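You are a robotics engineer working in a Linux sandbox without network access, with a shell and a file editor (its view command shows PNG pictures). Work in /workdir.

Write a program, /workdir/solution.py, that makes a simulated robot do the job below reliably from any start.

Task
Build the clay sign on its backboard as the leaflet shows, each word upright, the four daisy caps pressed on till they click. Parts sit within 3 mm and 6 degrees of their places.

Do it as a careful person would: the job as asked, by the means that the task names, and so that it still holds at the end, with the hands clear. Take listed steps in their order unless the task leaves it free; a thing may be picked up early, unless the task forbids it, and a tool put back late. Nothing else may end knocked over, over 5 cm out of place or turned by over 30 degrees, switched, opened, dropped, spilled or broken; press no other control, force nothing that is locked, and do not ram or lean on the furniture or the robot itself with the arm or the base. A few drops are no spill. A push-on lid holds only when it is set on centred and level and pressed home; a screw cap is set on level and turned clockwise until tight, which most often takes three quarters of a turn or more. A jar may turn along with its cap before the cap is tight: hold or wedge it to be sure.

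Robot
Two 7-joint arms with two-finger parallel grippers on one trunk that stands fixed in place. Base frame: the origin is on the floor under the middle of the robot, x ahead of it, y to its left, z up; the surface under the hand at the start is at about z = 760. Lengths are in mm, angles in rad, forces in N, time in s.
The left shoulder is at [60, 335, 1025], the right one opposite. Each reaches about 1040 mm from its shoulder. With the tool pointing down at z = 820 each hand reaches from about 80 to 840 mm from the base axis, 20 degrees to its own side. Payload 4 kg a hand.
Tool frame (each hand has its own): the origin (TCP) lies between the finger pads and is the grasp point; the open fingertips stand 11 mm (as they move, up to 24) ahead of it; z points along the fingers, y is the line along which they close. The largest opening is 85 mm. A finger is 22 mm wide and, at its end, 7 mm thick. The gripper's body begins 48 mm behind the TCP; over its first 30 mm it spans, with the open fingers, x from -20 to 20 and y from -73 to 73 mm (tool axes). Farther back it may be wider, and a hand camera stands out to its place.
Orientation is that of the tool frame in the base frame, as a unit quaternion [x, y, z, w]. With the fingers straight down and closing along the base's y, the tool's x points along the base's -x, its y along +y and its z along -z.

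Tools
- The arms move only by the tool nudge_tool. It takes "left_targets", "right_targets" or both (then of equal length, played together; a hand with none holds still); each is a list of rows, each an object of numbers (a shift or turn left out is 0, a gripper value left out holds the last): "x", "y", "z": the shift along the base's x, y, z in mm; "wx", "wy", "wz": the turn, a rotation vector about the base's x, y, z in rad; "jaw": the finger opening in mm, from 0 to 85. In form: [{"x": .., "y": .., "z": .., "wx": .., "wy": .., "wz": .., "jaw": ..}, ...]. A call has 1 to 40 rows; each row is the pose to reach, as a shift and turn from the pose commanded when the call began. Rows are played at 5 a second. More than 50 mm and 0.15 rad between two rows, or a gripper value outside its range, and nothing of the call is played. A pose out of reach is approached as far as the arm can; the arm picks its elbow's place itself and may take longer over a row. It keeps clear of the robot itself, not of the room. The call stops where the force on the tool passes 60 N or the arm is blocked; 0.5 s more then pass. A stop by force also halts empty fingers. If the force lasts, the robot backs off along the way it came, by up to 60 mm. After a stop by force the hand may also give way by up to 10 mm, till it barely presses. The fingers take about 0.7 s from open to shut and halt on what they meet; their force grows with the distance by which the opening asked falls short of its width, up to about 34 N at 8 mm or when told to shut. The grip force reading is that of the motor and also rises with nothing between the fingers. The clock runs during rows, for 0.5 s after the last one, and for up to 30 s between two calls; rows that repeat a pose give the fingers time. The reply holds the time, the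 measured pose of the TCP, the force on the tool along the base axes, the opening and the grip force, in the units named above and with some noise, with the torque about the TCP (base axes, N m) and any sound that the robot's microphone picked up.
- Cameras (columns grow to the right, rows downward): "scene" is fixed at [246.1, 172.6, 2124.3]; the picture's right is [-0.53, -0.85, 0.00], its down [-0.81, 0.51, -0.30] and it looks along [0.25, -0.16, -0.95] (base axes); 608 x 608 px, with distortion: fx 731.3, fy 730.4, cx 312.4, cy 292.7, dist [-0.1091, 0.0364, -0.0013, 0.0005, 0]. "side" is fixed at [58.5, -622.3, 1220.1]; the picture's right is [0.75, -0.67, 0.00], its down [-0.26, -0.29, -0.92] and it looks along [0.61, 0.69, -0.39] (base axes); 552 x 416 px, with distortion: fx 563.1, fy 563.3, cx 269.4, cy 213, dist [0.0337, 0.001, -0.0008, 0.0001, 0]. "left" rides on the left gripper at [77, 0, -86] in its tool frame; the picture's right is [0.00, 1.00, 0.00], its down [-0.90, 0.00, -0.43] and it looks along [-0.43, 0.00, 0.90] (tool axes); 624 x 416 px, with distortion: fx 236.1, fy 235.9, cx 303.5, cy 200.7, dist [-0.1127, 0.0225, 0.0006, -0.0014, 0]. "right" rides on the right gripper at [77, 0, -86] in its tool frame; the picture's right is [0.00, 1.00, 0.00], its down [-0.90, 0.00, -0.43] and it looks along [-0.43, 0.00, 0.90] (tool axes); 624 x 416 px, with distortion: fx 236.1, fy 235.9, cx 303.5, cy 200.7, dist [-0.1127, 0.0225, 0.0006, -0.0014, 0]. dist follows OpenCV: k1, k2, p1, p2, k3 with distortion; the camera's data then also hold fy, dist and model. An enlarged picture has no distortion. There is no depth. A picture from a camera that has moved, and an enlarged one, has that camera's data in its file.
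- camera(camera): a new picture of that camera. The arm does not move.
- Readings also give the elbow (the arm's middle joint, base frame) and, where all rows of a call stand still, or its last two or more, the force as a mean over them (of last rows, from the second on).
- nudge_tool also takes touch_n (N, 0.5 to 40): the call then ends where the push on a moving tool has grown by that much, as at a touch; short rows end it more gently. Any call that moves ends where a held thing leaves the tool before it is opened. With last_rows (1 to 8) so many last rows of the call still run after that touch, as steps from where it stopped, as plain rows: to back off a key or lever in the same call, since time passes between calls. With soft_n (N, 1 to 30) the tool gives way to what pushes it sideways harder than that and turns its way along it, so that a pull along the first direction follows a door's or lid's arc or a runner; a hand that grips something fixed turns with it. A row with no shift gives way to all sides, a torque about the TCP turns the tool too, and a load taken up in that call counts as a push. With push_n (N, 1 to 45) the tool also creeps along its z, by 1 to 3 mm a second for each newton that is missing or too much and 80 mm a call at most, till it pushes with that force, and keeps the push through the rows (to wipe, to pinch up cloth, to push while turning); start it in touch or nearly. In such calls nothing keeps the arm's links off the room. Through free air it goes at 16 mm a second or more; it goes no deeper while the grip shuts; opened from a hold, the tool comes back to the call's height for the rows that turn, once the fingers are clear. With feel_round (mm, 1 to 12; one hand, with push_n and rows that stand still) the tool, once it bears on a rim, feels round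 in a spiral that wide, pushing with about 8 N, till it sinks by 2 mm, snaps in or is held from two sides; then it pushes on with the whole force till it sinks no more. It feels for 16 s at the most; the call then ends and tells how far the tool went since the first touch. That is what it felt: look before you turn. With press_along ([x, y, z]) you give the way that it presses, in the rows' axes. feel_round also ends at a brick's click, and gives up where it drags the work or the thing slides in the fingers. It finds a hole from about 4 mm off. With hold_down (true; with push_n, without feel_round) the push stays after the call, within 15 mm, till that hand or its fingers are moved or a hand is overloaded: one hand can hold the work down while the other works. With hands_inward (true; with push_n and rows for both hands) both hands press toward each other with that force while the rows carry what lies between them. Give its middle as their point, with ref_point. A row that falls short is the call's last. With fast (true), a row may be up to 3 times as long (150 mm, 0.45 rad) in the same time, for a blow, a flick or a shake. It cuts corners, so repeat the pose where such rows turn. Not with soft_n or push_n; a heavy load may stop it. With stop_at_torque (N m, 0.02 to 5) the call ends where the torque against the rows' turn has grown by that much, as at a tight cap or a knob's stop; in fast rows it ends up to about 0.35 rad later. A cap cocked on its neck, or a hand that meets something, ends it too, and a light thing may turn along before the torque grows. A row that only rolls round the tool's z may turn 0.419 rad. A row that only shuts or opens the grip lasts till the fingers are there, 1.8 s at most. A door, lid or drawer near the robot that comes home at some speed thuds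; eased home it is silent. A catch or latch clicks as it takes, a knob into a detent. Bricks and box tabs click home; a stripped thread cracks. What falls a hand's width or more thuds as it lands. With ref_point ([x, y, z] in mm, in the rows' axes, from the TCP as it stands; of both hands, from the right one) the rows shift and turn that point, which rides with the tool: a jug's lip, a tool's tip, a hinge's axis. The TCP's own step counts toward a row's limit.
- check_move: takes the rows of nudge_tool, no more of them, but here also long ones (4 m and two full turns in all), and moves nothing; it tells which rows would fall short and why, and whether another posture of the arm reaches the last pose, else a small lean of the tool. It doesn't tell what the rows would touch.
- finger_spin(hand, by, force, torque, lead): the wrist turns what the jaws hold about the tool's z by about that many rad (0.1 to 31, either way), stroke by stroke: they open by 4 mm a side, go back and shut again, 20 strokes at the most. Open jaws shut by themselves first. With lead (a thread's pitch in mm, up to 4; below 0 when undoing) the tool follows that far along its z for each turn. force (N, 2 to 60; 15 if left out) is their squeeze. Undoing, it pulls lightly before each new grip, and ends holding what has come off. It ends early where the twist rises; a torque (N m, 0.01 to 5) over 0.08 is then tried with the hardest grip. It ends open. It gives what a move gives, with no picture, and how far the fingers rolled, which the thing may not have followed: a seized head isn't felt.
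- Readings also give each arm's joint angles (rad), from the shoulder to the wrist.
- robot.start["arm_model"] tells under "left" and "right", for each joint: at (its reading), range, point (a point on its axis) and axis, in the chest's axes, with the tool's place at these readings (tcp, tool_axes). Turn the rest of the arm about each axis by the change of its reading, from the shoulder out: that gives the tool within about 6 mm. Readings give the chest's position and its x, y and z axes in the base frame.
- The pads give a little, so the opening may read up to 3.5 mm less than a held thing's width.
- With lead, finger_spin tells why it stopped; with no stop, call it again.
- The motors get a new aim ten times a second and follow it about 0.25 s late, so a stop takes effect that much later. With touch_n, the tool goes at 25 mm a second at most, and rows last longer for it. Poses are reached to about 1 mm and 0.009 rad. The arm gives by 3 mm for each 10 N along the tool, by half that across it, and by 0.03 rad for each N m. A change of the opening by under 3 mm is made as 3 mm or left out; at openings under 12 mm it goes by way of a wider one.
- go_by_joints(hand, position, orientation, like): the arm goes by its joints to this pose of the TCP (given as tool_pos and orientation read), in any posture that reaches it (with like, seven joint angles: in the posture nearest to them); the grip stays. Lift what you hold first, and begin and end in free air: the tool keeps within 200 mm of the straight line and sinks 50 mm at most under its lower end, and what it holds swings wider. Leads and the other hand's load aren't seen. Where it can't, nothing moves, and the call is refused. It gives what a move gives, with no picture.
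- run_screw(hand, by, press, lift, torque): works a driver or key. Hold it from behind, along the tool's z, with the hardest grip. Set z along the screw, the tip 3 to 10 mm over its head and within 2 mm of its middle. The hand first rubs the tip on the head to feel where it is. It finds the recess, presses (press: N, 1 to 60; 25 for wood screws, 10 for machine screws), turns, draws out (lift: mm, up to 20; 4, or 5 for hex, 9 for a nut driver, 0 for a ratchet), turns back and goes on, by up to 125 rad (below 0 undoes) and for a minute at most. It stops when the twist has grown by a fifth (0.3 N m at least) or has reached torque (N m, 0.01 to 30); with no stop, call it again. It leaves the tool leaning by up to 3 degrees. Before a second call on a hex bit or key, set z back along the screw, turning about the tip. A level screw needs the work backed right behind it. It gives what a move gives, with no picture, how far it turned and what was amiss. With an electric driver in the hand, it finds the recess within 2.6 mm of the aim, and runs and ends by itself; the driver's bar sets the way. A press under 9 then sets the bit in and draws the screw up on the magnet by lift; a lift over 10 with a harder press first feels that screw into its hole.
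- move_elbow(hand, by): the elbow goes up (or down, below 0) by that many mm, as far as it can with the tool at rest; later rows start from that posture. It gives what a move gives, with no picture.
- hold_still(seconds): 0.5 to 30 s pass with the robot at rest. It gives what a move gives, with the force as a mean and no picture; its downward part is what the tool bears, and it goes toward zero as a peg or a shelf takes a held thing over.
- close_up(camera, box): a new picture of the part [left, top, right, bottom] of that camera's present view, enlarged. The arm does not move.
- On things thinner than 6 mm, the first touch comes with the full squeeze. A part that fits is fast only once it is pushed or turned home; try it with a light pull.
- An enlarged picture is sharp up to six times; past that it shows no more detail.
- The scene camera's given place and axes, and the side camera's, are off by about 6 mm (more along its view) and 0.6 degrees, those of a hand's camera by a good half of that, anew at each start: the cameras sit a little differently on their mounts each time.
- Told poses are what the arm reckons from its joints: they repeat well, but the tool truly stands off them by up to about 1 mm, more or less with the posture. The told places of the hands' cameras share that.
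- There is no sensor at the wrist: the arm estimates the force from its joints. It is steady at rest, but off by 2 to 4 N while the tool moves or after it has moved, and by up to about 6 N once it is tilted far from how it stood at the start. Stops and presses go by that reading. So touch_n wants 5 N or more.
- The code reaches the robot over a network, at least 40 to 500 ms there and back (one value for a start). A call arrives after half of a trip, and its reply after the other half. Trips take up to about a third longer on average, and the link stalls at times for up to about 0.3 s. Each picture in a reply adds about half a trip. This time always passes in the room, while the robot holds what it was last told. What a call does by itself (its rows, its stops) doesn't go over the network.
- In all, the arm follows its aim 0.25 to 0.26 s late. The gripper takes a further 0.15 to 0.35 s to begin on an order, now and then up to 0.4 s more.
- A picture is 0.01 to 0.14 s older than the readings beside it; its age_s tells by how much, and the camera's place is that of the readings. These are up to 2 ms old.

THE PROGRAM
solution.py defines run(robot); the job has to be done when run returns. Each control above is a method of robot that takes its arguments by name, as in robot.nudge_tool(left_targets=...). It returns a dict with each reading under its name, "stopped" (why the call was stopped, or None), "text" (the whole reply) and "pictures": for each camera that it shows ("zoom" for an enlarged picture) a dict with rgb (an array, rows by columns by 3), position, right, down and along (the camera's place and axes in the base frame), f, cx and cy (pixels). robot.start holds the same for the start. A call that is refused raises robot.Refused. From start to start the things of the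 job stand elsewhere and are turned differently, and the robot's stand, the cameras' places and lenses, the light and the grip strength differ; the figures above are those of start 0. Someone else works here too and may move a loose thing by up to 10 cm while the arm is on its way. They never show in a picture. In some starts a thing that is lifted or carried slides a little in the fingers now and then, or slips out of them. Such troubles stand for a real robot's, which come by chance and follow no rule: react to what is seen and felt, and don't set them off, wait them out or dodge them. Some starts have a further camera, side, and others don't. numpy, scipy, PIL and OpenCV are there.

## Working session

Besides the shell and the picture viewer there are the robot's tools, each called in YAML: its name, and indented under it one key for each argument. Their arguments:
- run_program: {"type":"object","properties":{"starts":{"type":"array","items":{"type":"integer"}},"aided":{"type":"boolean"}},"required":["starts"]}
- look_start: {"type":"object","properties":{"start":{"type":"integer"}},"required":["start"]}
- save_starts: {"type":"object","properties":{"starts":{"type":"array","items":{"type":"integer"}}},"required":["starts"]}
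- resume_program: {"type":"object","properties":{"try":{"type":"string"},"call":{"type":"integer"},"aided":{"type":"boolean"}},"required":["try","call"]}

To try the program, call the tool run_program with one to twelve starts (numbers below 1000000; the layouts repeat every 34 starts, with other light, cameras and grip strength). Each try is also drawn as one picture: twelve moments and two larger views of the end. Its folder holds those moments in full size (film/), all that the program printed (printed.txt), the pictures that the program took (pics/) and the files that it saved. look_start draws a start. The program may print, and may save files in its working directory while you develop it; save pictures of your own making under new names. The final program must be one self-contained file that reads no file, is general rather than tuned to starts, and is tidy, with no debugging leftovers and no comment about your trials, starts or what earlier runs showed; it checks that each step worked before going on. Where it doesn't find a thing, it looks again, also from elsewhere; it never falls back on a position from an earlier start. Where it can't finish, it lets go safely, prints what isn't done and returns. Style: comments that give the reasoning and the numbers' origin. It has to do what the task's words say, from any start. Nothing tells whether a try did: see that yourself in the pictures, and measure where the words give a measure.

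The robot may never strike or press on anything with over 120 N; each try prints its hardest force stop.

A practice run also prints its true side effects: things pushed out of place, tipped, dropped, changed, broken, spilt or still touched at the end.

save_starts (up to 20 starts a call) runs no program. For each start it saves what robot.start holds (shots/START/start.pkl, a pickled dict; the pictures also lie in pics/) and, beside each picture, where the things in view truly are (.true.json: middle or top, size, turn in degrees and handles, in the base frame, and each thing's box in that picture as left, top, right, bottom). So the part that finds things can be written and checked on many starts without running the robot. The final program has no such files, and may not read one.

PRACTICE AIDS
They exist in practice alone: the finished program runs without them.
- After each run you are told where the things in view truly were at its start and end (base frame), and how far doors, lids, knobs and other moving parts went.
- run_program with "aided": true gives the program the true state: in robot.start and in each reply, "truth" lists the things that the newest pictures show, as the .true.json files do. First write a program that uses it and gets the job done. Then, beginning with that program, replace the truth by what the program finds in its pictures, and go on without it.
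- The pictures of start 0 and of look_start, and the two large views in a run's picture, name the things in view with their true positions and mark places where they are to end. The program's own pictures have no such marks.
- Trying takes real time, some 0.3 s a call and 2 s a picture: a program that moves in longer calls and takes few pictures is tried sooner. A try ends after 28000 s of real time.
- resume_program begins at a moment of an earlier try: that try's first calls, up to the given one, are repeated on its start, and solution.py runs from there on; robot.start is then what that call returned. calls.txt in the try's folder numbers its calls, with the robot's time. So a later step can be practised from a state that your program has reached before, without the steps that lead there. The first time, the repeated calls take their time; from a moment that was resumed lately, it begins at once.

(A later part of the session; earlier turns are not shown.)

View /tmp/m0.png

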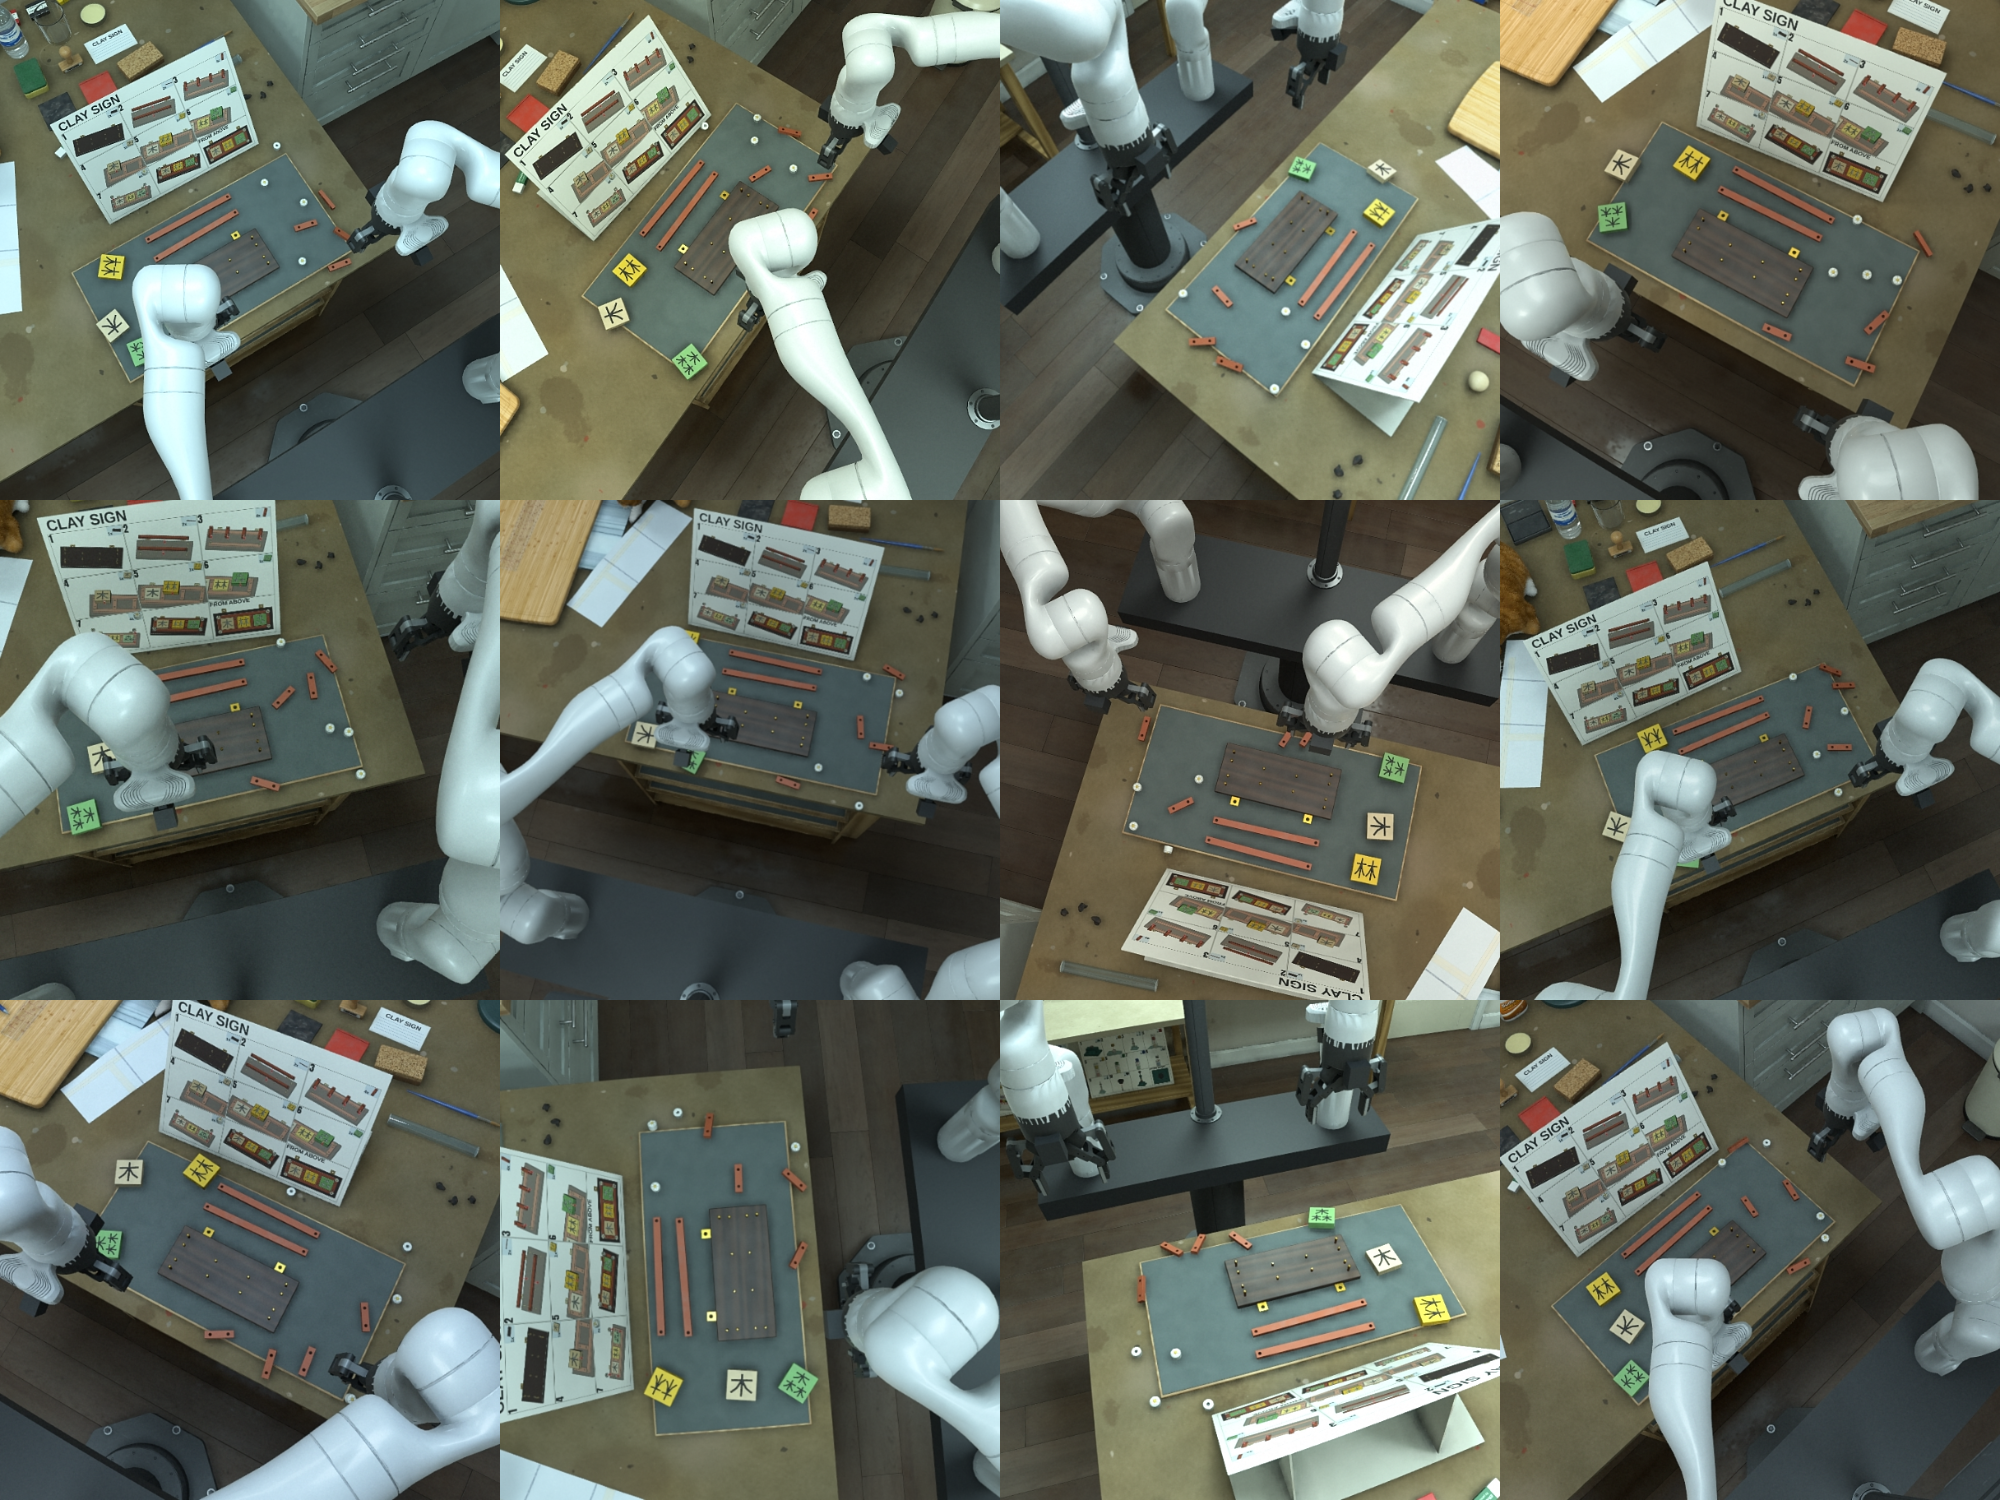

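```bash
cd /workdir; cat > /tmp/t2.py <<'E'
import json,glob,pickle
for s in range(36):
    th={}
    for f in glob.glob(f'shots/{s}/pics/*.true.json'):
        for t in json.load(open(f))['things']:
            th[(t['name'],tuple(t['centre']))]=t
    wb=[t for t in th.values() if t['name']=='sign work board'][0]
    bb=[t for t in th.values() if t['name']=='sign backboard'][0]
    c=wb['centre']
    print('==',s,wb['centre'],wb['yaw'],'bb',bb['centre'],bb['yaw'],len(th))
    out=[]
    for k in sorted(th):
        t=th[k]
        if t['name'][:4] in('sign',): continue
        if t['name'][:4]=='long' : 
            out.append(f"L({t['centre'][0]-c[0]:.0f},{t['centre'][1]-c[1]:.0f},{t['yaw']:.0f})");continue
        n={'dais':'C','shor':'S','word':'T'}.get(t['name'][:4],t['name'])
        out.append(f"{n}({t['centre'][0]-c[0]:.0f},{t['centre'][1]-c[1]:.0f},{t['centre'][2]:.0f}"+(f" y{t['yaw']:.0f}" if n!='C' else '')+(f" TILT{t['tilt']}" if t['tilt'] else '')+")")
    print('   ',' '.join(out))
E
python3 /tmp/t2.py
```

```text
== 0 [620.0, 60.0, 764.0] -90.0 bb [589.0, 60.0, 783.0] -90.0 15
    C(-111,-180,775) C(11,-262,775) C(104,-208,775) C(176,-289,766 TILT180) L(73,0,-89) L(121,-5,-91) S(-162,-253,764 y-10) S(-108,-301,772 y-59 TILT23) S(-40,-235,773 y167) S(-9,-317,767 y-85 TILT90) T(-102,239,777 y83) T(-18,270,777 y100) T(107,209,777 y144)
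== 1 [670.0, 10.0, 764.0] -90.0 bb [639.0, 10.0, 783.0] -90.0 15
    C(-69,-226,775) C(48,-234,775) C(78,-288,775) C(174,-200,769 TILT150) L(73,0,-89) L(121,-5,-91) S(-169,-146,764 y3 TILT180) S(-133,-245,773 y132) S(-12,-171,773 y-21) S(-6,-304,771 y-62 TILT21) T(-139,275,777 y165) T(59,288,777 y-32) T(92,190,777 y-95)
== 2 [620.0, 60.0, 764.0] -90.0 bb [589.0, 60.0, 783.0] -90.0 15
    C(-139,-250,775) C(60,-147,775) C(134,-180,775) C(137,-290,775) L(73,0,-89) L(121,-5,-91) S(-144,-29,773 y152) S(-69,-202,773 y79) S(-39,-303,772 y-49 TILT18) S(35,-304,770 y-71 TILT25) T(-129,186,777 y-76) T(33,309,774 y81 TILT12) T(92,190,777 y-95)
== 3 [670.0, 110.0, 764.0] -90.0 bb [639.0, 110.0, 783.0] -90.0 15
    C(25,-165,775) C(52,-225,775) C(70,-282,775) C(144,-160,775) L(73,0,-89) L(121,-5,-91) S(-128,-123,773 y5) S(-108,-289,773 y9) S(-22,-282,773 y70) S(165,-298,767 y167 TILT90) T(-84,271,777 y127) T(21,315,773 y0 TILT12) T(92,190,777 y-95)
== 4 [520.0, -40.0, 764.0] -90.0 bb [489.0, -40.0, 783.0] -90.0 15
    C(-163,-290,766) C(-77,-288,775) C(-61,-254,775) C(144,-204,775) L(73,0,-89) L(121,-5,-91) S(-141,-103,773 y-30) S(24,-180,773 y34) S(36,-243,773 y84) S(83,-286,773 y-65) T(-129,248,777 y-176) T(-20,193,777 y-88) T(116,183,777 y28)
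== 5 [620.0, 10.0, 764.0] -90.0 bb [589.0, 10.0, 783.0] -90.0 15
    C(-182,-263,766 TILT180) C(-116,-156,775) C(109,-312,766) C(130,-228,775) L(73,0,-89) L(121,-5,-91) S(-163,-95,764 y172) S(-35,-290,773 y3) S(2,-234,773 y102) S(162,-292,764 y159) T(-156,137,775 y-105 TILT13) T(-126,251,777 y-179) T(126,219,777 y89)
== 6 [520.0, 10.0, 764.0] -90.0 bb [489.0, 10.0, 783.0] -90.0 16
    clay sign leaflet(290,27,893 y-89) C(-2,-167,775) C(47,-292,775) C(130,-276,775) C(159,-192,769 TILT87) L(73,0,-89) L(121,-5,-91) S(-153,40,772 y73 TILT15) S(-143,-3,773 y-109) S(-86,-318,764 y-90 TILT180) S(62,-190,773 y-140) T(-126,237,777 y-3) T(6,232,777 y10) T(101,221,777 y91)
== 7 [620.0, -40.0, 764.0] -90.0 bb [589.0, -40.0, 783.0] -90.0 15
    C(-161,-182,766) C(-62,-174,775) C(9,-282,775) C(139,-208,775) L(73,0,-89) L(121,-5,-91) S(-67,-231,773 y-24) S(31,-195,773 y54) S(72,-312,770 y-15 TILT12) S(121,-301,772 y-37 TILT18) T(-154,185,775 y150 TILT12) T(-37,303,776 y46 TILT12) T(126,159,777 y92)
== 8 [620.0, -40.0, 764.0] -90.0 bb [589.0, -40.0, 783.0] -90.0 15
    C(-139,-309,770 TILT27) C(74,-311,766) C(181,-287,766 TILT180) C(181,-28,766 TILT180) L(73,0,-89) L(121,-5,-91) S(-150,-146,772 y-80 TILT16) S(-145,-37,773 y29) S(-114,-207,773 y95) S(12,-269,773 y-62) T(-92,247,777 y24) T(62,289,777 y-63) T(134,156,777 y-9)
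== 9 [570.0, -90.0, 764.0] -90.0 bb [539.0, -90.0, 783.0] -90.0 15
    C(-164,-242,766) C(67,-332,766 TILT180) C(118,-180,775) C(120,-309,770 TILT27) L(73,0,-89) L(121,-5,-91) S(-155,-174,771 y-133 TILT16) S(-150,-24,772 y-36 TILT22) S(-46,-185,773 y177) S(6,-298,773 y-8 TILT18) T(-129,217,777 y143) T(-23,212,777 y172) T(124,205,777 y-30)
== 10 [570.0, 60.0, 764.0] -90.0 bb [539.0, 60.0, 783.0] -90.0 15
    C(53,-330,766 TILT180) C(79,-259,775) C(155,-311,766) C(183,-222,766 TILT180) L(73,0,-89) L(121,-5,-91) S(-162,-227,770 y127 TILT13) S(-160,-170,771 y-119 TILT13) S(-142,-82,773 y-57) S(-80,-303,771 y-103 TILT35) T(-153,106,776 y67 TILT13) T(-11,189,777 y96) T(125,229,777 y-8)
== 11 [570.0, -90.0, 764.0] -90.0 bb [539.0, -90.0, 783.0] -90.0 15
    C(-161,-251,766) C(-118,-279,775) C(107,-329,766 TILT180) C(140,-212,775) L(73,0,-89) L(121,-5,-91) S(-165,-159,768 y-15 TILT32) S(-23,-279,773 y-105) S(13,-180,773 y79) S(151,-274,772 y162 TILT41) T(-99,271,777 y5) T(-9,206,777 y12) T(92,190,777 y-95)
== 12 [620.0, -90.0, 764.0] -90.0 bb [589.0, -90.0, 783.0] -90.0 16
    clay sign leaflet(291,99,893 y-87) C(-141,-93,775) C(-30,-233,775) C(109,-194,775) C(145,-332,766 TILT180) L(64,3,87) L(121,-5,-91) S(-148,26,773 y-64 TILT18) S(-138,-43,773 y-109) S(-137,-255,773 y-134) S(22,-289,773 y-5) T(-82,286,777 y170) T(37,266,777 y-9) T(92,190,777 y-95)
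== 13 [570.0, 60.0, 764.0] -90.0 bb [539.0, 60.0, 783.0] -90.0 15
    C(-132,-82,775) C(-124,-128,775) C(-42,-314,766) C(118,-180,775) L(73,0,-89) L(121,-5,-91) S(-152,32,772 y-138 TILT19) S(-122,-246,773 y-118) S(-100,-180,773 y-152) S(121,-234,773 y-104) T(-132,182,777 y-81) T(-12,276,777 y131) T(109,215,777 y-37)
== 14 [520.0, 110.0, 764.0] -90.0 bb [489.0, 110.0, 783.0] -90.0 15
    C(15,-333,766 TILT180) C(51,-308,770 TILT30) C(90,-208,775) C(156,-311,766) L(73,0,-89) L(128,-45,85) S(-138,-81,773 y92) S(-130,-26,773 y21) S(-44,-246,773 y24) S(39,-243,773 y-21) T(-116,305,775 y-167 TILT13) T(-76,218,777 y3) T(92,190,777 y-95)
== 15 [620.0, -40.0, 764.0] -90.0 bb [589.0, -40.0, 783.0] -90.0 15
    C(-162,-209,766) C(-41,-314,766) C(89,-293,775) C(141,-159,775) L(73,0,-89) L(121,-5,-91) S(-154,-287,771 y-132 TILT16) S(-152,-137,772 y84 TILT16) S(-136,-38,773 y-125) S(19,-232,773 y54) T(-153,97,776 y47 TILT12) T(-93,312,774 y117 TILT10) T(114,166,777 y-54)
== 16 [570.0, 60.0, 764.0] -90.0 bb [539.0, 60.0, 783.0] -90.0 16
    clay sign leaflet(288,1,893 y-93) C(-102,-157,775) C(62,-144,775) C(151,-313,766) C(175,-150,766 TILT180) L(73,0,-89) L(121,-5,-91) S(-125,-312,770 y16 TILT12) S(-5,-180,773 y-89) S(21,-267,773 y61) S(96,-293,773 y-62) T(-99,249,777 y74) T(61,303,776 y112 TILT13) T(108,180,777 y-38)
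== 17 [570.0, 10.0, 764.0] -90.0 bb [539.0, 10.0, 783.0] -90.0 15
    C(68,-187,775) C(72,-152,775) C(128,-199,775) C(159,-308,766) L(73,0,-89) L(121,-5,-91) S(-160,0,770 y153 TILT17) S(-71,-268,773 y147) S(4,-293,773 y153) S(81,-312,770 y-6 TILT12) T(-141,184,777 y-158) T(-100,287,777 y103) T(109,218,777 y-150)
== 18 [520.0, -40.0, 764.0] -90.0 bb [489.0, -40.0, 783.0] -90.0 16
    clay sign leaflet(303,90,893 y-89) C(-164,-140,766) C(21,-213,775) C(124,-220,775) C(147,-314,769 TILT90) L(73,0,-89) L(121,-5,-91) S(-147,-195,773 y-91 TILT19) S(-118,-37,773 y173) S(-95,-303,772 y-1 TILT16) S(-25,-287,773 y46) T(-157,63,774 y90 TILT14) T(-105,212,777 y-21) T(105,170,777 y23)
== 19 [520.0, 110.0, 764.0] -90.0 bb [489.0, 110.0, 783.0] -90.0 16
    clay sign leaflet(289,69,893 y-92) C(-162,-133,766) C(-84,-202,775) C(83,-221,775) C(133,-166,775) L(73,0,-89) L(121,-5,-91) S(-156,-38,769 y-167 TILT26) S(-90,-275,773 y37) S(-26,-295,773 y-70) S(87,-317,768 y-111 TILT34) T(-70,196,777 y63) T(85,293,777 y27) T(92,190,777 y-95)
== 20 [620.0, 110.0, 764.0] -90.0 bb [589.0, 110.0, 783.0] -90.0 15
    C(-144,-286,775) C(-61,-307,770 TILT31) C(-20,-279,775) C(131,-195,775) L(73,0,-89) L(121,-5,-91) S(-151,-87,771 y24 TILT26) S(-109,-192,773 y119) S(-19,-220,773 y115) S(43,-295,773 y-84) T(-52,314,774 y152 TILT10) T(7,202,777 y85) T(92,190,777 y-95)
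== 21 [670.0, 110.0, 764.0] -90.0 bb [639.0, 110.0, 783.0] -90.0 15
    C(-158,-179,770 TILT30) C(-143,-93,775) C(2,-323,766 TILT180) C(118,-180,775) L(73,0,-89) L(121,-5,-91) S(-144,-303,771 y112 TILT25) S(-34,-192,773 y-135) S(65,-183,773 y-102) S(97,-238,773 y-30) T(-11,189,777 y-176) T(10,281,777 y61) T(116,173,777 y39)
== 22 [570.0, -90.0, 764.0] -90.0 bb [539.0, -90.0, 783.0] -90.0 15
    C(-28,-315,766) C(59,-143,775) C(118,-206,775) C(174,-280,766 TILT180) L(73,0,-89) L(121,-5,-91) S(-159,-309,764 y-148) S(-84,-270,773 y-34) S(60,-294,773 y91) S(78,-256,773 y87) T(-151,222,776 y-22 TILT14) T(-39,301,776 y-126 TILT13) T(92,190,777 y-95)
== 23 [620.0, 60.0, 764.0] -90.0 bb [589.0, 60.0, 783.0] -90.0 15
    C(-116,-321,766 TILT180) C(-22,-180,775) C(93,-164,775) C(136,-272,775) L(73,0,-89) L(121,-5,-91) S(-160,-40,770 y133 TILT14) S(-159,-167,768 y-178 TILT32) S(-29,-305,770 y-113 TILT21) S(56,-259,773 y14) T(-119,298,777 y-49 TILT14) T(48,275,777 y115) T(92,190,777 y-95)
== 24 [520.0, 10.0, 764.0] -90.0 bb [489.0, 10.0, 783.0] -90.0 16
    clay sign leaflet(296,22,893 y-88) C(-122,-307,769 TILT90) C(-63,-266,775) C(40,-288,775) C(124,-156,775) L(73,0,-89) L(121,-5,-91) S(-150,-55,772 y-147 TILT23) S(-119,-229,773 y28) S(44,-180,773 y-60) S(109,-231,773 y-10) T(-150,157,776 y-112 TILT14) T(-114,289,777 y-119) T(112,215,777 y-52)
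== 25 [620.0, -40.0, 764.0] -90.0 bb [589.0, -40.0, 783.0] -90.0 15
    C(-62,-193,775) C(37,-293,775) C(118,-288,775) C(124,-148,775) L(73,0,-89) L(121,-5,-91) S(-162,-293,767 y-155 TILT31) S(-161,-69,769 y-160 TILT25) S(-124,76,773 y-167) S(-90,-282,773 y-50) T(-125,264,777 y-165) T(-74,186,777 y-173) T(109,206,777 y51)
== 26 [620.0, 110.0, 764.0] -90.0 bb [589.0, 110.0, 783.0] -90.0 15
    C(-161,-304,766) C(91,-330,766 TILT180) C(92,-266,775) C(107,-194,775) L(69,25,88) L(121,-5,-91) S(-163,-225,769 y154 TILT25) S(-128,-82,773 y153) S(-67,-245,773 y179) S(-53,-169,773 y-86) T(-154,9,775 y-173 TILT15) T(-12,177,777 y96) T(111,209,777 y-145)
== 27 [570.0, 110.0, 764.0] -90.0 bb [539.0, 110.0, 783.0] -90.0 15
    C(-162,-128,766) C(-91,-287,775) C(75,-279,775) C(159,-166,769 TILT90) L(73,0,-89) L(121,-5,-91) S(-154,-201,771 y52 TILT16) S(-126,-251,773 y-92) S(-20,-302,772 y-8 TILT15) S(144,-280,773 y-28) T(-59,309,774 y86 TILT13) T(44,315,774 y164 TILT10) T(120,167,777 y54)
== 28 [570.0, -40.0, 764.0] -90.0 bb [539.0, -40.0, 783.0] -90.0 15
    C(4,-204,775) C(98,-277,775) C(158,-255,770 TILT29) C(158,-42,770 TILT30) L(73,0,-89) L(121,-5,-91) S(-140,-236,773 y-176) S(-108,-311,770 y-28 TILT12) S(10,-245,773 y72) S(49,-305,771 y156 TILT14) T(-44,282,777 y-159) T(52,295,777 y23) T(114,186,777 y62)
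== 29 [620.0, -90.0, 764.0] -90.0 bb [589.0, -90.0, 783.0] -90.0 15
    C(-66,-257,775) C(99,-245,775) C(137,-254,775) C(143,-200,775) L(73,0,-89) L(121,-5,-91) S(-163,-312,769 y-45 TILT10) S(-142,-176,773 y-162) S(-134,-258,773 y-79) S(5,-307,771 y-144 TILT14) T(-141,-77,777 y168) T(-133,310,774 y-178 TILT14) T(129,216,777 y11)
== 30 [620.0, 60.0, 764.0] -90.0 bb [589.0, 60.0, 783.0] -90.0 15
    C(-53,-220,775) C(23,-234,775) C(83,-158,775) C(101,-193,775) L(73,0,-89) L(121,-5,-91) S(-134,-132,773 y49) S(-108,-263,773 y32) S(11,-298,773 y-80 TILT27) S(72,-297,773 y26 TILT19) T(-159,215,774 y-92 TILT13) T(-154,111,775 y-20 TILT13) T(120,212,777 y-94)
== 31 [520.0, 60.0, 764.0] -90.0 bb [489.0, 60.0, 783.0] -90.0 16
    clay sign leaflet(304,-13,893 y-90) C(-187,-56,766 TILT180) C(-17,-327,766 TILT180) C(33,-332,766 TILT180) C(93,-203,775) L(73,0,-89) L(121,-5,-91) S(-154,-22,772 y99 TILT14) S(-154,95,770 y-10 TILT31) S(-153,-310,770 y143 TILT12) S(78,-246,773 y120) T(-87,259,777 y-15) T(89,294,777 y96) T(92,190,777 y-95)
== 32 [620.0, 10.0, 764.0] -90.0 bb [589.0, 10.0, 783.0] -90.0 15
    C(-41,-230,775) C(-12,-289,775) C(52,-175,775) C(181,-171,769 TILT87) L(73,0,-89) L(121,-5,-91) S(-122,-306,771 y-33 TILT14) S(-90,-168,773 y-91) S(-25,-171,773 y27) S(124,-264,773 y-86) T(-48,187,777 y-77) T(36,182,777 y25) T(123,170,777 y115)
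== 33 [670.0, -90.0, 764.0] -90.0 bb [639.0, -90.0, 783.0] -90.0 15
    C(-160,36,766) C(17,-169,775) C(112,-281,775) C(157,-48,770 TILT34) L(73,0,-89) L(121,-5,-91) S(-140,-68,773 y16) S(-125,-280,773 y-78) S(-34,-199,773 y-171) S(112,-234,773 y74) T(-153,176,776 y69 TILT13) T(-135,292,777 y60) T(93,219,777 y133)
== 34 [620.0, 60.0, 764.0] -90.0 bb [589.0, 60.0, 783.0] -90.0 15
    C(-111,-180,775) C(11,-262,775) C(104,-208,775) C(176,-289,766 TILT180) L(73,0,-89) L(121,-5,-91) S(-162,-253,764 y-10) S(-108,-301,772 y-59 TILT23) S(-40,-235,773 y167) S(-9,-317,767 y-85 TILT90) T(-102,239,777 y83) T(-18,270,777 y100) T(107,209,777 y144)
== 35 [670.0, 10.0, 764.0] -90.0 bb [639.0, 10.0, 783.0] -90.0 15
    C(-69,-226,775) C(48,-234,775) C(78,-288,775) C(174,-200,769 TILT150) L(73,0,-89) L(121,-5,-91) S(-169,-146,764 y3 TILT180) S(-133,-245,773 y132) S(-12,-171,773 y-21) S(-6,-304,771 y-62 TILT21) T(-139,275,777 y165) T(59,288,777 y-32) T(92,190,777 y-95)
```

```bash
cd /workdir; cat > solution.py <<'E'
import numpy as np, cv2
from scipy.spatial.transform import Rotation as Rot
def run(robot):
    st=robot.start
    def save(n,p):
        cv2.imwrite(n+'.png',p['rgb'][:,:,::-1])
        print(n,{k:(v.shape if k=='rgb' else v) for k,v in p.items()})
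    r=robot.close_up(camera='side',box=[280,60,520,270]); save('z_side',r['pictures']['zoom']); print(r['text'])
    # left hand in front of the leaflet
    p=np.array(st['left_tool_pos'])
    tgt=np.array([740,130,1060.])
    d=tgt-p
    n=8
    r=robot.nudge_tool(left_targets=[dict(x=d[0]*i/n,y=d[1]*i/n,z=d[2]*i/n,wy=-0.5*i/n) for i in range(1,n+1)])
    print(r['text'],list(r['pictures']))
    r=robot.camera(camera='left'); save('l1',r['pictures']['left']); print(r['text'])
    r=robot.close_up(camera='left',box=[150,50,450,250]); save('z_l1',r['pictures']['zoom'])
    r=robot.close_up(camera='left',box=[250,100,350,170]); save('z_l2',r['pictures']['zoom'])
    r=robot.close_up(camera='left',box=[250,100,300,150]); save('z_l3',r['pictures']['zoom'])
E
```

```text
(no output)
```

run_program:
  starts: [0]
  aided: true

```text
start 0: the program ran to its end; ended at 5 s after 6 calls; force stops 0; side effects: none; picture: runs/003_start0/film.png
truly, at the start (base frame, mm): long frame strip middle [693.0, 60.0, 773.0], turned -89.0 degrees; long frame strip middle [741.0, 55.0, 773.0], turned -91.0 degrees; short frame strip middle [458.0, -193.0, 764.0], turned -10.0 degrees; short frame strip middle [512.0, -241.0, 772.0], turned -59.0 degrees; short frame strip middle [611.0, -257.0, 767.0], turned -85.0 degrees; short frame strip middle [580.0, -175.0, 773.0], turned 167.0 degrees; word tile middle [602.0, 330.0, 777.0], turned 100.0 degrees; word tile middle [727.0, 269.0, 777.0], turned 144.0 degrees; word tile middle [518.0, 299.0, 777.0], turned 83.0 degrees; daisy cap middle [509.0, -120.0, 775.0], turned -153.0 degrees; daisy cap middle [631.0, -202.0, 775.0], turned -52.0 degrees; daisy cap middle [724.0, -148.0, 775.0], turned -104.0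 degrees; daisy cap middle [796.0, -229.0, 766.0], turned 80.0 degrees; sign backboard middle [589.0, 60.0, 783.0], turned -90.0 degrees; sign work board middle [620.0, 60.0, 764.0], turned -90.0 degrees
truly, at the end (base frame, mm): long frame strip middle [693.0, 60.0, 773.0], turned -89.0 degrees; long frame strip middle [741.0, 55.0, 773.0], turned -91.0 degrees; short frame strip middle [458.0, -193.0, 764.0], turned -10.0 degrees; short frame strip middle [512.0, -241.0, 772.0], turned -59.0 degrees; short frame strip middle [611.0, -257.0, 767.0], turned -85.0 degrees; short frame strip middle [580.0, -175.0, 773.0], turned 167.0 degrees; word tile middle [602.0, 330.0, 777.0], turned 100.0 degrees; word tile middle [727.0, 269.0, 777.0], turned 144.0 degrees; word tile middle [518.0, 299.0, 777.0], turned 83.0 degrees; daisy cap middle [509.0, -120.0, 775.0], turned -153.0 degrees; daisy cap middle [631.0, -202.0, 775.0], turned -52.0 degrees; daisy cap middle [724.0, -148.0, 775.0], turned -104.0 degrees; daisy cap middle [796.0, -229.0, 766.0], turned 80.0 degrees; clay sign leaflet middle [924.0, 14.0, 893.0], turned -90.0 degrees; sign work board middle [620.0, 60.0, 764.0], turned -90.0 degrees; sign backboard middle [589.0, 60.0, 783.0], turned -90.0 degrees
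z_side {'position': array([  58.5, -622.3, 1220.1]), 'right': array([ 0.7451, -0.6669,  0.    ]), 'down': array([-0.2587, -0.289 , -0.9217]), 'along': array([ 0.6147,  0.6868, -0.3879]), 'f': 1121.6, 'cx': 17.5, 'cy': 303.7, 'age_s': 0.139, 'rgb': (417, 552, 3)}
1.99 times; it has an f, cx and cy of its own
clock: 2.8
left_tool_pos: [740.0, 129.7, 1060.7]
left_orientation: [-0.001, 0.97, 0.002, 0.244]
left_contact_force: [1.5, 0.0, -0.1]
left_moment: [-0.15, 0.15, 0.12]
left_finger_gap: 85.1
left_gripper_force: 0.1
left_joint angles: [0.183, 0.693, -0.398, 0.977, 0.52, 1.093, 2.553]
left_elbow: [323.1, 287.0, 1349.9]
right_tool_pos: [414.9, -197.8, 1106.0]
right_orientation: [0.0, 1.0, 0.0, 0.0]
right_contact_force: [1.0, -0.4, 0.2]
right_moment: [0.02, 0.15, -0.15]
right_finger_gap: 85.1
right_gripper_force: 0.0
right_joint angles: [-0.515, 0.374, -1.257, 1.47, 0.356, 1.553, 2.414]
right_elbow: [183.9, -411.1, 1419.0]
left joints allow a turn about the tool's z of: [0.524, -6.283]
chest position: [-0.1, -0.1, 1024.7]
chest axes: [[1.0, 0.0, 0.0], [0.0, 1.0, 0.0], [0.0, 0.0, 1.0]] []
l1 {'position': array([ 631.2,  128.7, 1098.7]), 'right': array([-3.7e-03,  1.0e+00, -1.0e-04]), 'down': array([0.5873, 0.0022, 0.8094]), 'along': array([ 0.8094,  0.003 , -0.5873]), 'f': 236.1, 'cx': 303.5, 'cy': 200.7, 'fy': 235.9, 'dist': array([-0.1127,  0.0225,  0.0006, -0.0014,  0.    ]), 'model': 'radial', 'age_s': 0.125, 'rgb': (416, 624, 3)}
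taken
z_l1 {'position': array([ 631.2,  129. , 1098.5]), 'right': array([-0.0038,  1.    , -0.0015]), 'down': array([0.5862, 0.0034, 0.8102]), 'along': array([ 0.8102,  0.0022, -0.5862]), 'f': 447.2, 'cx': 318.3, 'cy': 314.9, 'age_s': 0.127, 'rgb': (414, 624, 3)}
z_l2 {'position': array([ 631.2,  128.9, 1098.7]), 'right': array([-0.0037,  1.    , -0.0015]), 'down': array([0.5861, 0.0034, 0.8102]), 'along': array([ 0.8102,  0.0021, -0.5862]), 'f': 1344.9, 'cx': 331.9, 'cy': 589.4, 'age_s': 0.139, 'rgb': (414, 624, 3)}
z_l3 {'position': array([ 631.2,  128.9, 1098.6]), 'right': array([-0.0037,  1.    , -0.0015]), 'down': array([0.5863, 0.0033, 0.8101]), 'along': array([ 0.8101,  0.0021, -0.5863]), 'f': 1864.0, 'cx': 542.2, 'cy': 816.9, 'age_s': 0.13, 'rgb': (414, 624, 3)}
```

```bash
cd /workdir; ls -R runs | head -60; cat runs/003_start0/calls.txt
```

```text
runs:
003_start0

runs/003_start0:
calls.txt
film
film.png
l1.png
pics
printed.txt
solution.py
z_l1.png
z_l2.png
z_l3.png
z_side.png

runs/003_start0/film:
00_0s.png
01_0s.png
02_0s.png
03_0s.png
04_0s.png
05_0s.png
06_5s.png
07_5s.png
08_5s.png
09_5s.png
10_5s.png
11_5s.png

runs/003_start0/pics:
000_left.json
000_left.png
000_right.json
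000_right.png
000_scene.json
000_scene.png
000_side.json
000_side.png
001_zoom.json
001_zoom.png
003_left.json
003_left.png
004_zoom.json
004_zoom.png
005_zoom.json
005_zoom.png
006_zoom.json
006_zoom.png
1 0.2 s close_up
2 2.8 s nudge_tool
3 3.1 s camera
4 3.6 s close_up
5 4.1 s close_up
6 4.6 s close_up
```

View /workdir/runs/003_start0/z_side.png

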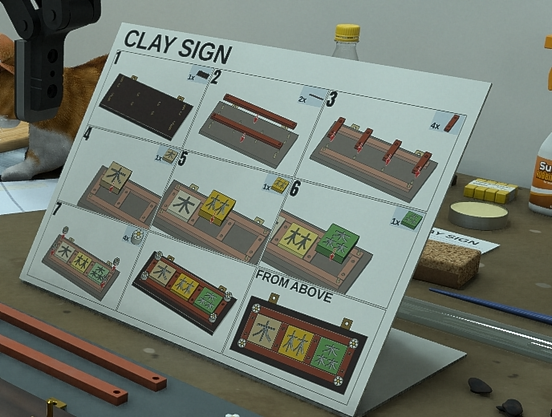

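View /workdir/runs/003_start0/l1.png

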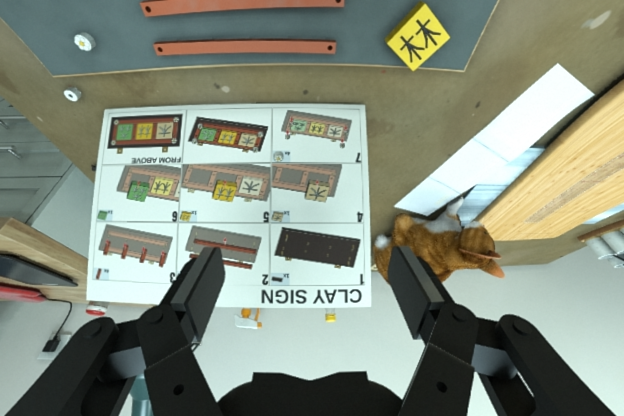

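View /workdir/runs/003_start0/film.png

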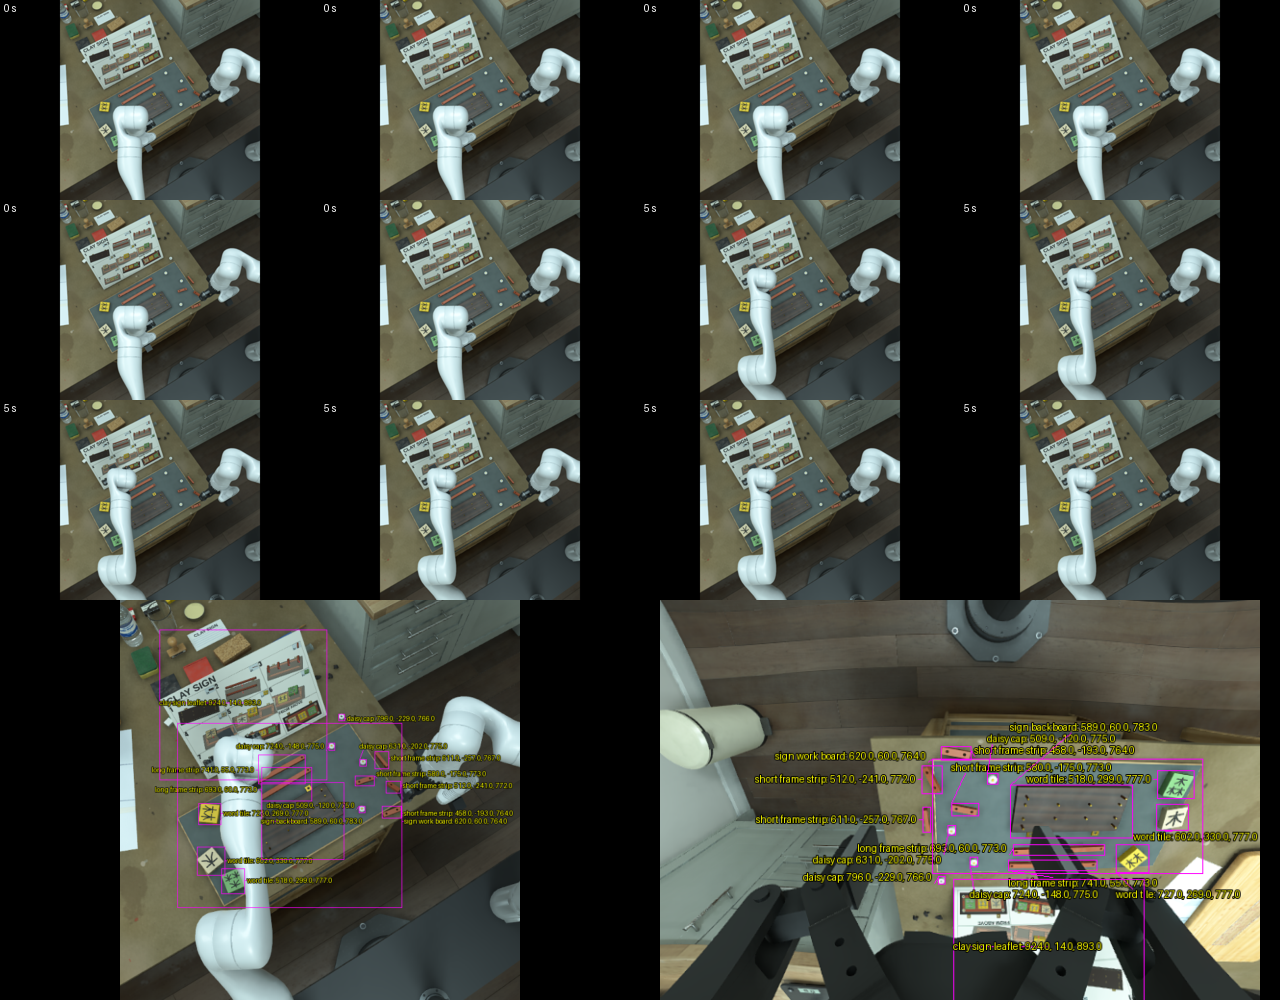

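```bash
cd /workdir; cat > solution.py <<'E'
import numpy as np, cv2
from scipy.spatial.transform import Rotation as Rot
def run(robot):
    st=robot.start
    cur={h:(np.array(st[h+'_tool_pos']),Rot.from_quat(st[h+'_orientation'])) for h in('left','right')}
    def save(n,p):
        cv2.imwrite(n+'.png',p['rgb'][:,:,::-1])
    def go(h,p,R,jaw=None):
        p0,R0=cur[h]; d=np.array(p)-p0; w=(R*R0.inv()).as_rotvec()
        n=int(max(np.linalg.norm(d)/45,np.linalg.norm(w)/0.14))+1
        rows=[dict(zip(['x','y','z','wx','wy','wz'],map(float,np.r_[d,w]*i/n))) for i in range(1,n+1)]
        if jaw is not None:
            for r in rows: r['jaw']=jaw
        r=robot.nudge_tool(**{h+'_targets':rows}); cur[h]=(np.array(p,float),R)
        print(h,r[h+'_tool_pos'],r['stopped'],r['text'].splitlines()[-3])
    def zoom(h,n,P,size):
        p=robot.camera(camera=h)['pictures'][h] if P is not None and not hasattr(zoom,'p') else zoom.p
        zoom.p=p
        v=np.array(P)-p['position']; x,y=v@p['right']/(v@p['along']),v@p['down']/(v@p['along'])
        r2=x*x+y*y; k=1+p['dist'][0]*r2+p['dist'][1]*r2*r2
        u,w=p['cx']+p['f']*x*k,p['cy']+p['f']*y*k
        r=robot.close_up(camera=h,box=[int(u-size*.75),int(w-size/2),int(u+size*.75),int(w+size/2)]); save(n,r['pictures']['zoom']); print(n,r['text'])
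    D=Rot.from_quat([0,1,0,0])
    go('left',[760,20,1010.],Rot.from_rotvec([0,-.5,0])*D)
    k=0
    for (x,z) in((960,960),(905,880),(850,800)):
        for y in (150,14,-125):
            zoom('left',f'p{k}',[x,y,z],100);k+=1
    del zoom.p
    go('left',[600,60,900.],D)
    zoom('left','b0',[589,60,780],220)
    zoom('left','b1',[589,160,780],110)
    zoom('left','b2',[693,160,780],70)
    save('b',zoom.p); del zoom.p
    go('left',[600,300,900.],D)
    zoom('left','t0',[518,299,780],100)
    zoom('left','t1',[602,330,780],100)
    zoom('left','t2',[727,269,780],100)
    go('right',[600,-200,880.],D)
    del zoom.p
    zoom('right','c0',[631,-202,775],70)
    zoom('right','s0',[580,-175,775],90)
    zoom('right','s1',[611,-257,767],90)
    zoom('right','s2',[512,-241,772],110)
    save('r',zoom.p); del zoom.p
    go('right',[750,-229,850.],D)
    zoom('right','c1',[796,-229,766],70)
E
```

```text
(no output)
```

run_program:
  starts: [0]

```text
start 0: the program ran to its end; ended at 25 s after 30 calls; force stops 0; side effects: none; picture: runs/004_start0/film.png
truly, at the start (base frame, mm): long frame strip middle [693.0, 60.0, 773.0], turned -89.0 degrees; long frame strip middle [741.0, 55.0, 773.0], turned -91.0 degrees; short frame strip middle [458.0, -193.0, 764.0], turned -10.0 degrees; short frame strip middle [512.0, -241.0, 772.0], turned -59.0 degrees; short frame strip middle [611.0, -257.0, 767.0], turned -85.0 degrees; short frame strip middle [580.0, -175.0, 773.0], turned 167.0 degrees; word tile middle [602.0, 330.0, 777.0], turned 100.0 degrees; word tile middle [727.0, 269.0, 777.0], turned 144.0 degrees; word tile middle [518.0, 299.0, 777.0], turned 83.0 degrees; daisy cap middle [509.0, -120.0, 775.0], turned -153.0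 degrees; daisy cap middle [631.0, -202.0, 775.0], turned -52.0 degrees; daisy cap middle [724.0, -148.0, 775.0], turned -104.0 degrees; daisy cap middle [796.0, -229.0, 766.0], turned 80.0 degrees; sign backboard middle [589.0, 60.0, 783.0], turned -90.0 degrees; sign work board middle [620.0, 60.0, 764.0], turned -90.0 degrees
truly, at the end (base frame, mm): long frame strip middle [693.0, 60.0, 773.0], turned -89.0 degrees; long frame strip middle [741.0, 55.0, 773.0], turned -91.0 degrees; short frame strip middle [458.0, -193.0, 764.0], turned -10.0 degrees; short frame strip middle [512.0, -241.0, 772.0], turned -59.0 degrees; short frame strip middle [611.0, -257.0, 767.0], turned -85.0 degrees; short frame strip middle [580.0, -175.0, 773.0], turned 167.0 degrees; word tile middle [602.0, 330.0, 777.0], turned 100.0 degrees; word tile middle [727.0, 269.0, 777.0], turned 144.0 degrees; word tile middle [518.0, 299.0, 777.0], turned 83.0 degrees; daisy cap middle [509.0, -120.0, 775.0], turned -153.0 degrees; daisy cap middle [631.0, -202.0, 775.0], turned -52.0 degrees; daisy cap middle [724.0, -148.0, 775.0], turned -104.0 degrees; daisy cap middle [796.0, -229.0, 766.0], turned 80.0 degrees; burnt clay offcut middle [940.0, -276.0, 764.0], turned -38.0 degrees; burnt clay offcut middle [960.0, -240.0, 766.0], turned -90.0 degrees; burnt clay offcut middle [960.0, -310.0, 766.0], turned 10.0 degrees
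left [759.4, 20.7, 1011.4] None left joints allow a turn about the tool's z of: [0.698, -5.934]
p0 3.65 times; it has an f, cx and cy of its own
p1 3.89 times; it has an f, cx and cy of its own
p2 3.65 times; it has an f, cx and cy of its own
p3 3.83 times; it has an f, cx and cy of its own
p4 4.06 times; it has an f, cx and cy of its own
p5 3.81 times; it has an f, cx and cy of its own
p6 3.72 times; it has an f, cx and cy of its own
p7 3.95 times; it has an f, cx and cy of its own
p8 3.72 times; it has an f, cx and cy of its own
left [599.7, 61.0, 902.6] None left joints allow a turn about the tool's z of: [0.698, -6.283]
b0 1.71 times; it has an f, cx and cy of its own
b1 3.41 times; it has an f, cx and cy of its own
b2 5.48 times; it has an f, cx and cy of its own
left [600.5, 298.6, 900.3] None left joints allow a turn about the tool's z of: [0.698, -6.283]
t0 3.69 times; it has an f, cx and cy of its own
t1 4.00 times; it has an f, cx and cy of its own
t2 3.86 times; it has an f, cx and cy of its own
right [599.6, -199.0, 878.9] None right joints allow a turn about the tool's z of: [6.283, -0.873]
c0 5.85 times; it has an f, cx and cy of its own
s0 4.44 times; it has an f, cx and cy of its own
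s1 4.43 times; it has an f, cx and cy of its own
s2 3.20 times; it has an f, cx and cy of its own
right [749.8, -228.5, 850.0] None right joints allow a turn about the tool's z of: [6.109, -0.175]
c1 5.79 times; it has an f, cx and cy of its own
```

```bash
cd /workdir; mkdir -p dev; cat > dev/mont.py <<'E'
import sys,cv2,numpy as np
def mont(files,out,cols,w=520,rot=False,label=True):
    ims=[]
    for f in files:
        i=cv2.imread(f) if isinstance(f,str) else f
        if rot: i=np.ascontiguousarray(i[::-1,::-1])
        h=int(w*2/3); s=min(w/i.shape[1],h/i.shape[0]); i=cv2.resize(i,None,fx=s,fy=s,interpolation=cv2.INTER_AREA if s<1 else cv2.INTER_CUBIC)
        c=np.zeros((h,w,3),np.uint8); c[:i.shape[0],:i.shape[1]]=i[:h,:w]
        if label and isinstance(f,str): cv2.putText(c,f.split('/')[-1][:-4],(3,14),0,.5,(0,255,255),1)
        ims.append(c)
    while len(ims)%cols: ims.append(np.zeros_like(ims[0]))
    cv2.imwrite(out,np.vstack([np.hstack(ims[i:i+cols]) for i in range(0,len(ims),cols)]))
if __name__=='__main__':
    mont(sys.argv[4:],sys.argv[1],int(sys.argv[2]),abs(int(sys.argv[3])),rot=int(sys.argv[3])<0)
E
cd runs/004_start0; python3 ../../dev/mont.py /tmp/a.png 3 -560 p?.png; python3 ../../dev/mont.py /tmp/b.png 3 -560 b0.png b1.png b2.png t?.png c0.png c1.png s?.png r.png
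```

```text
(no output)
```

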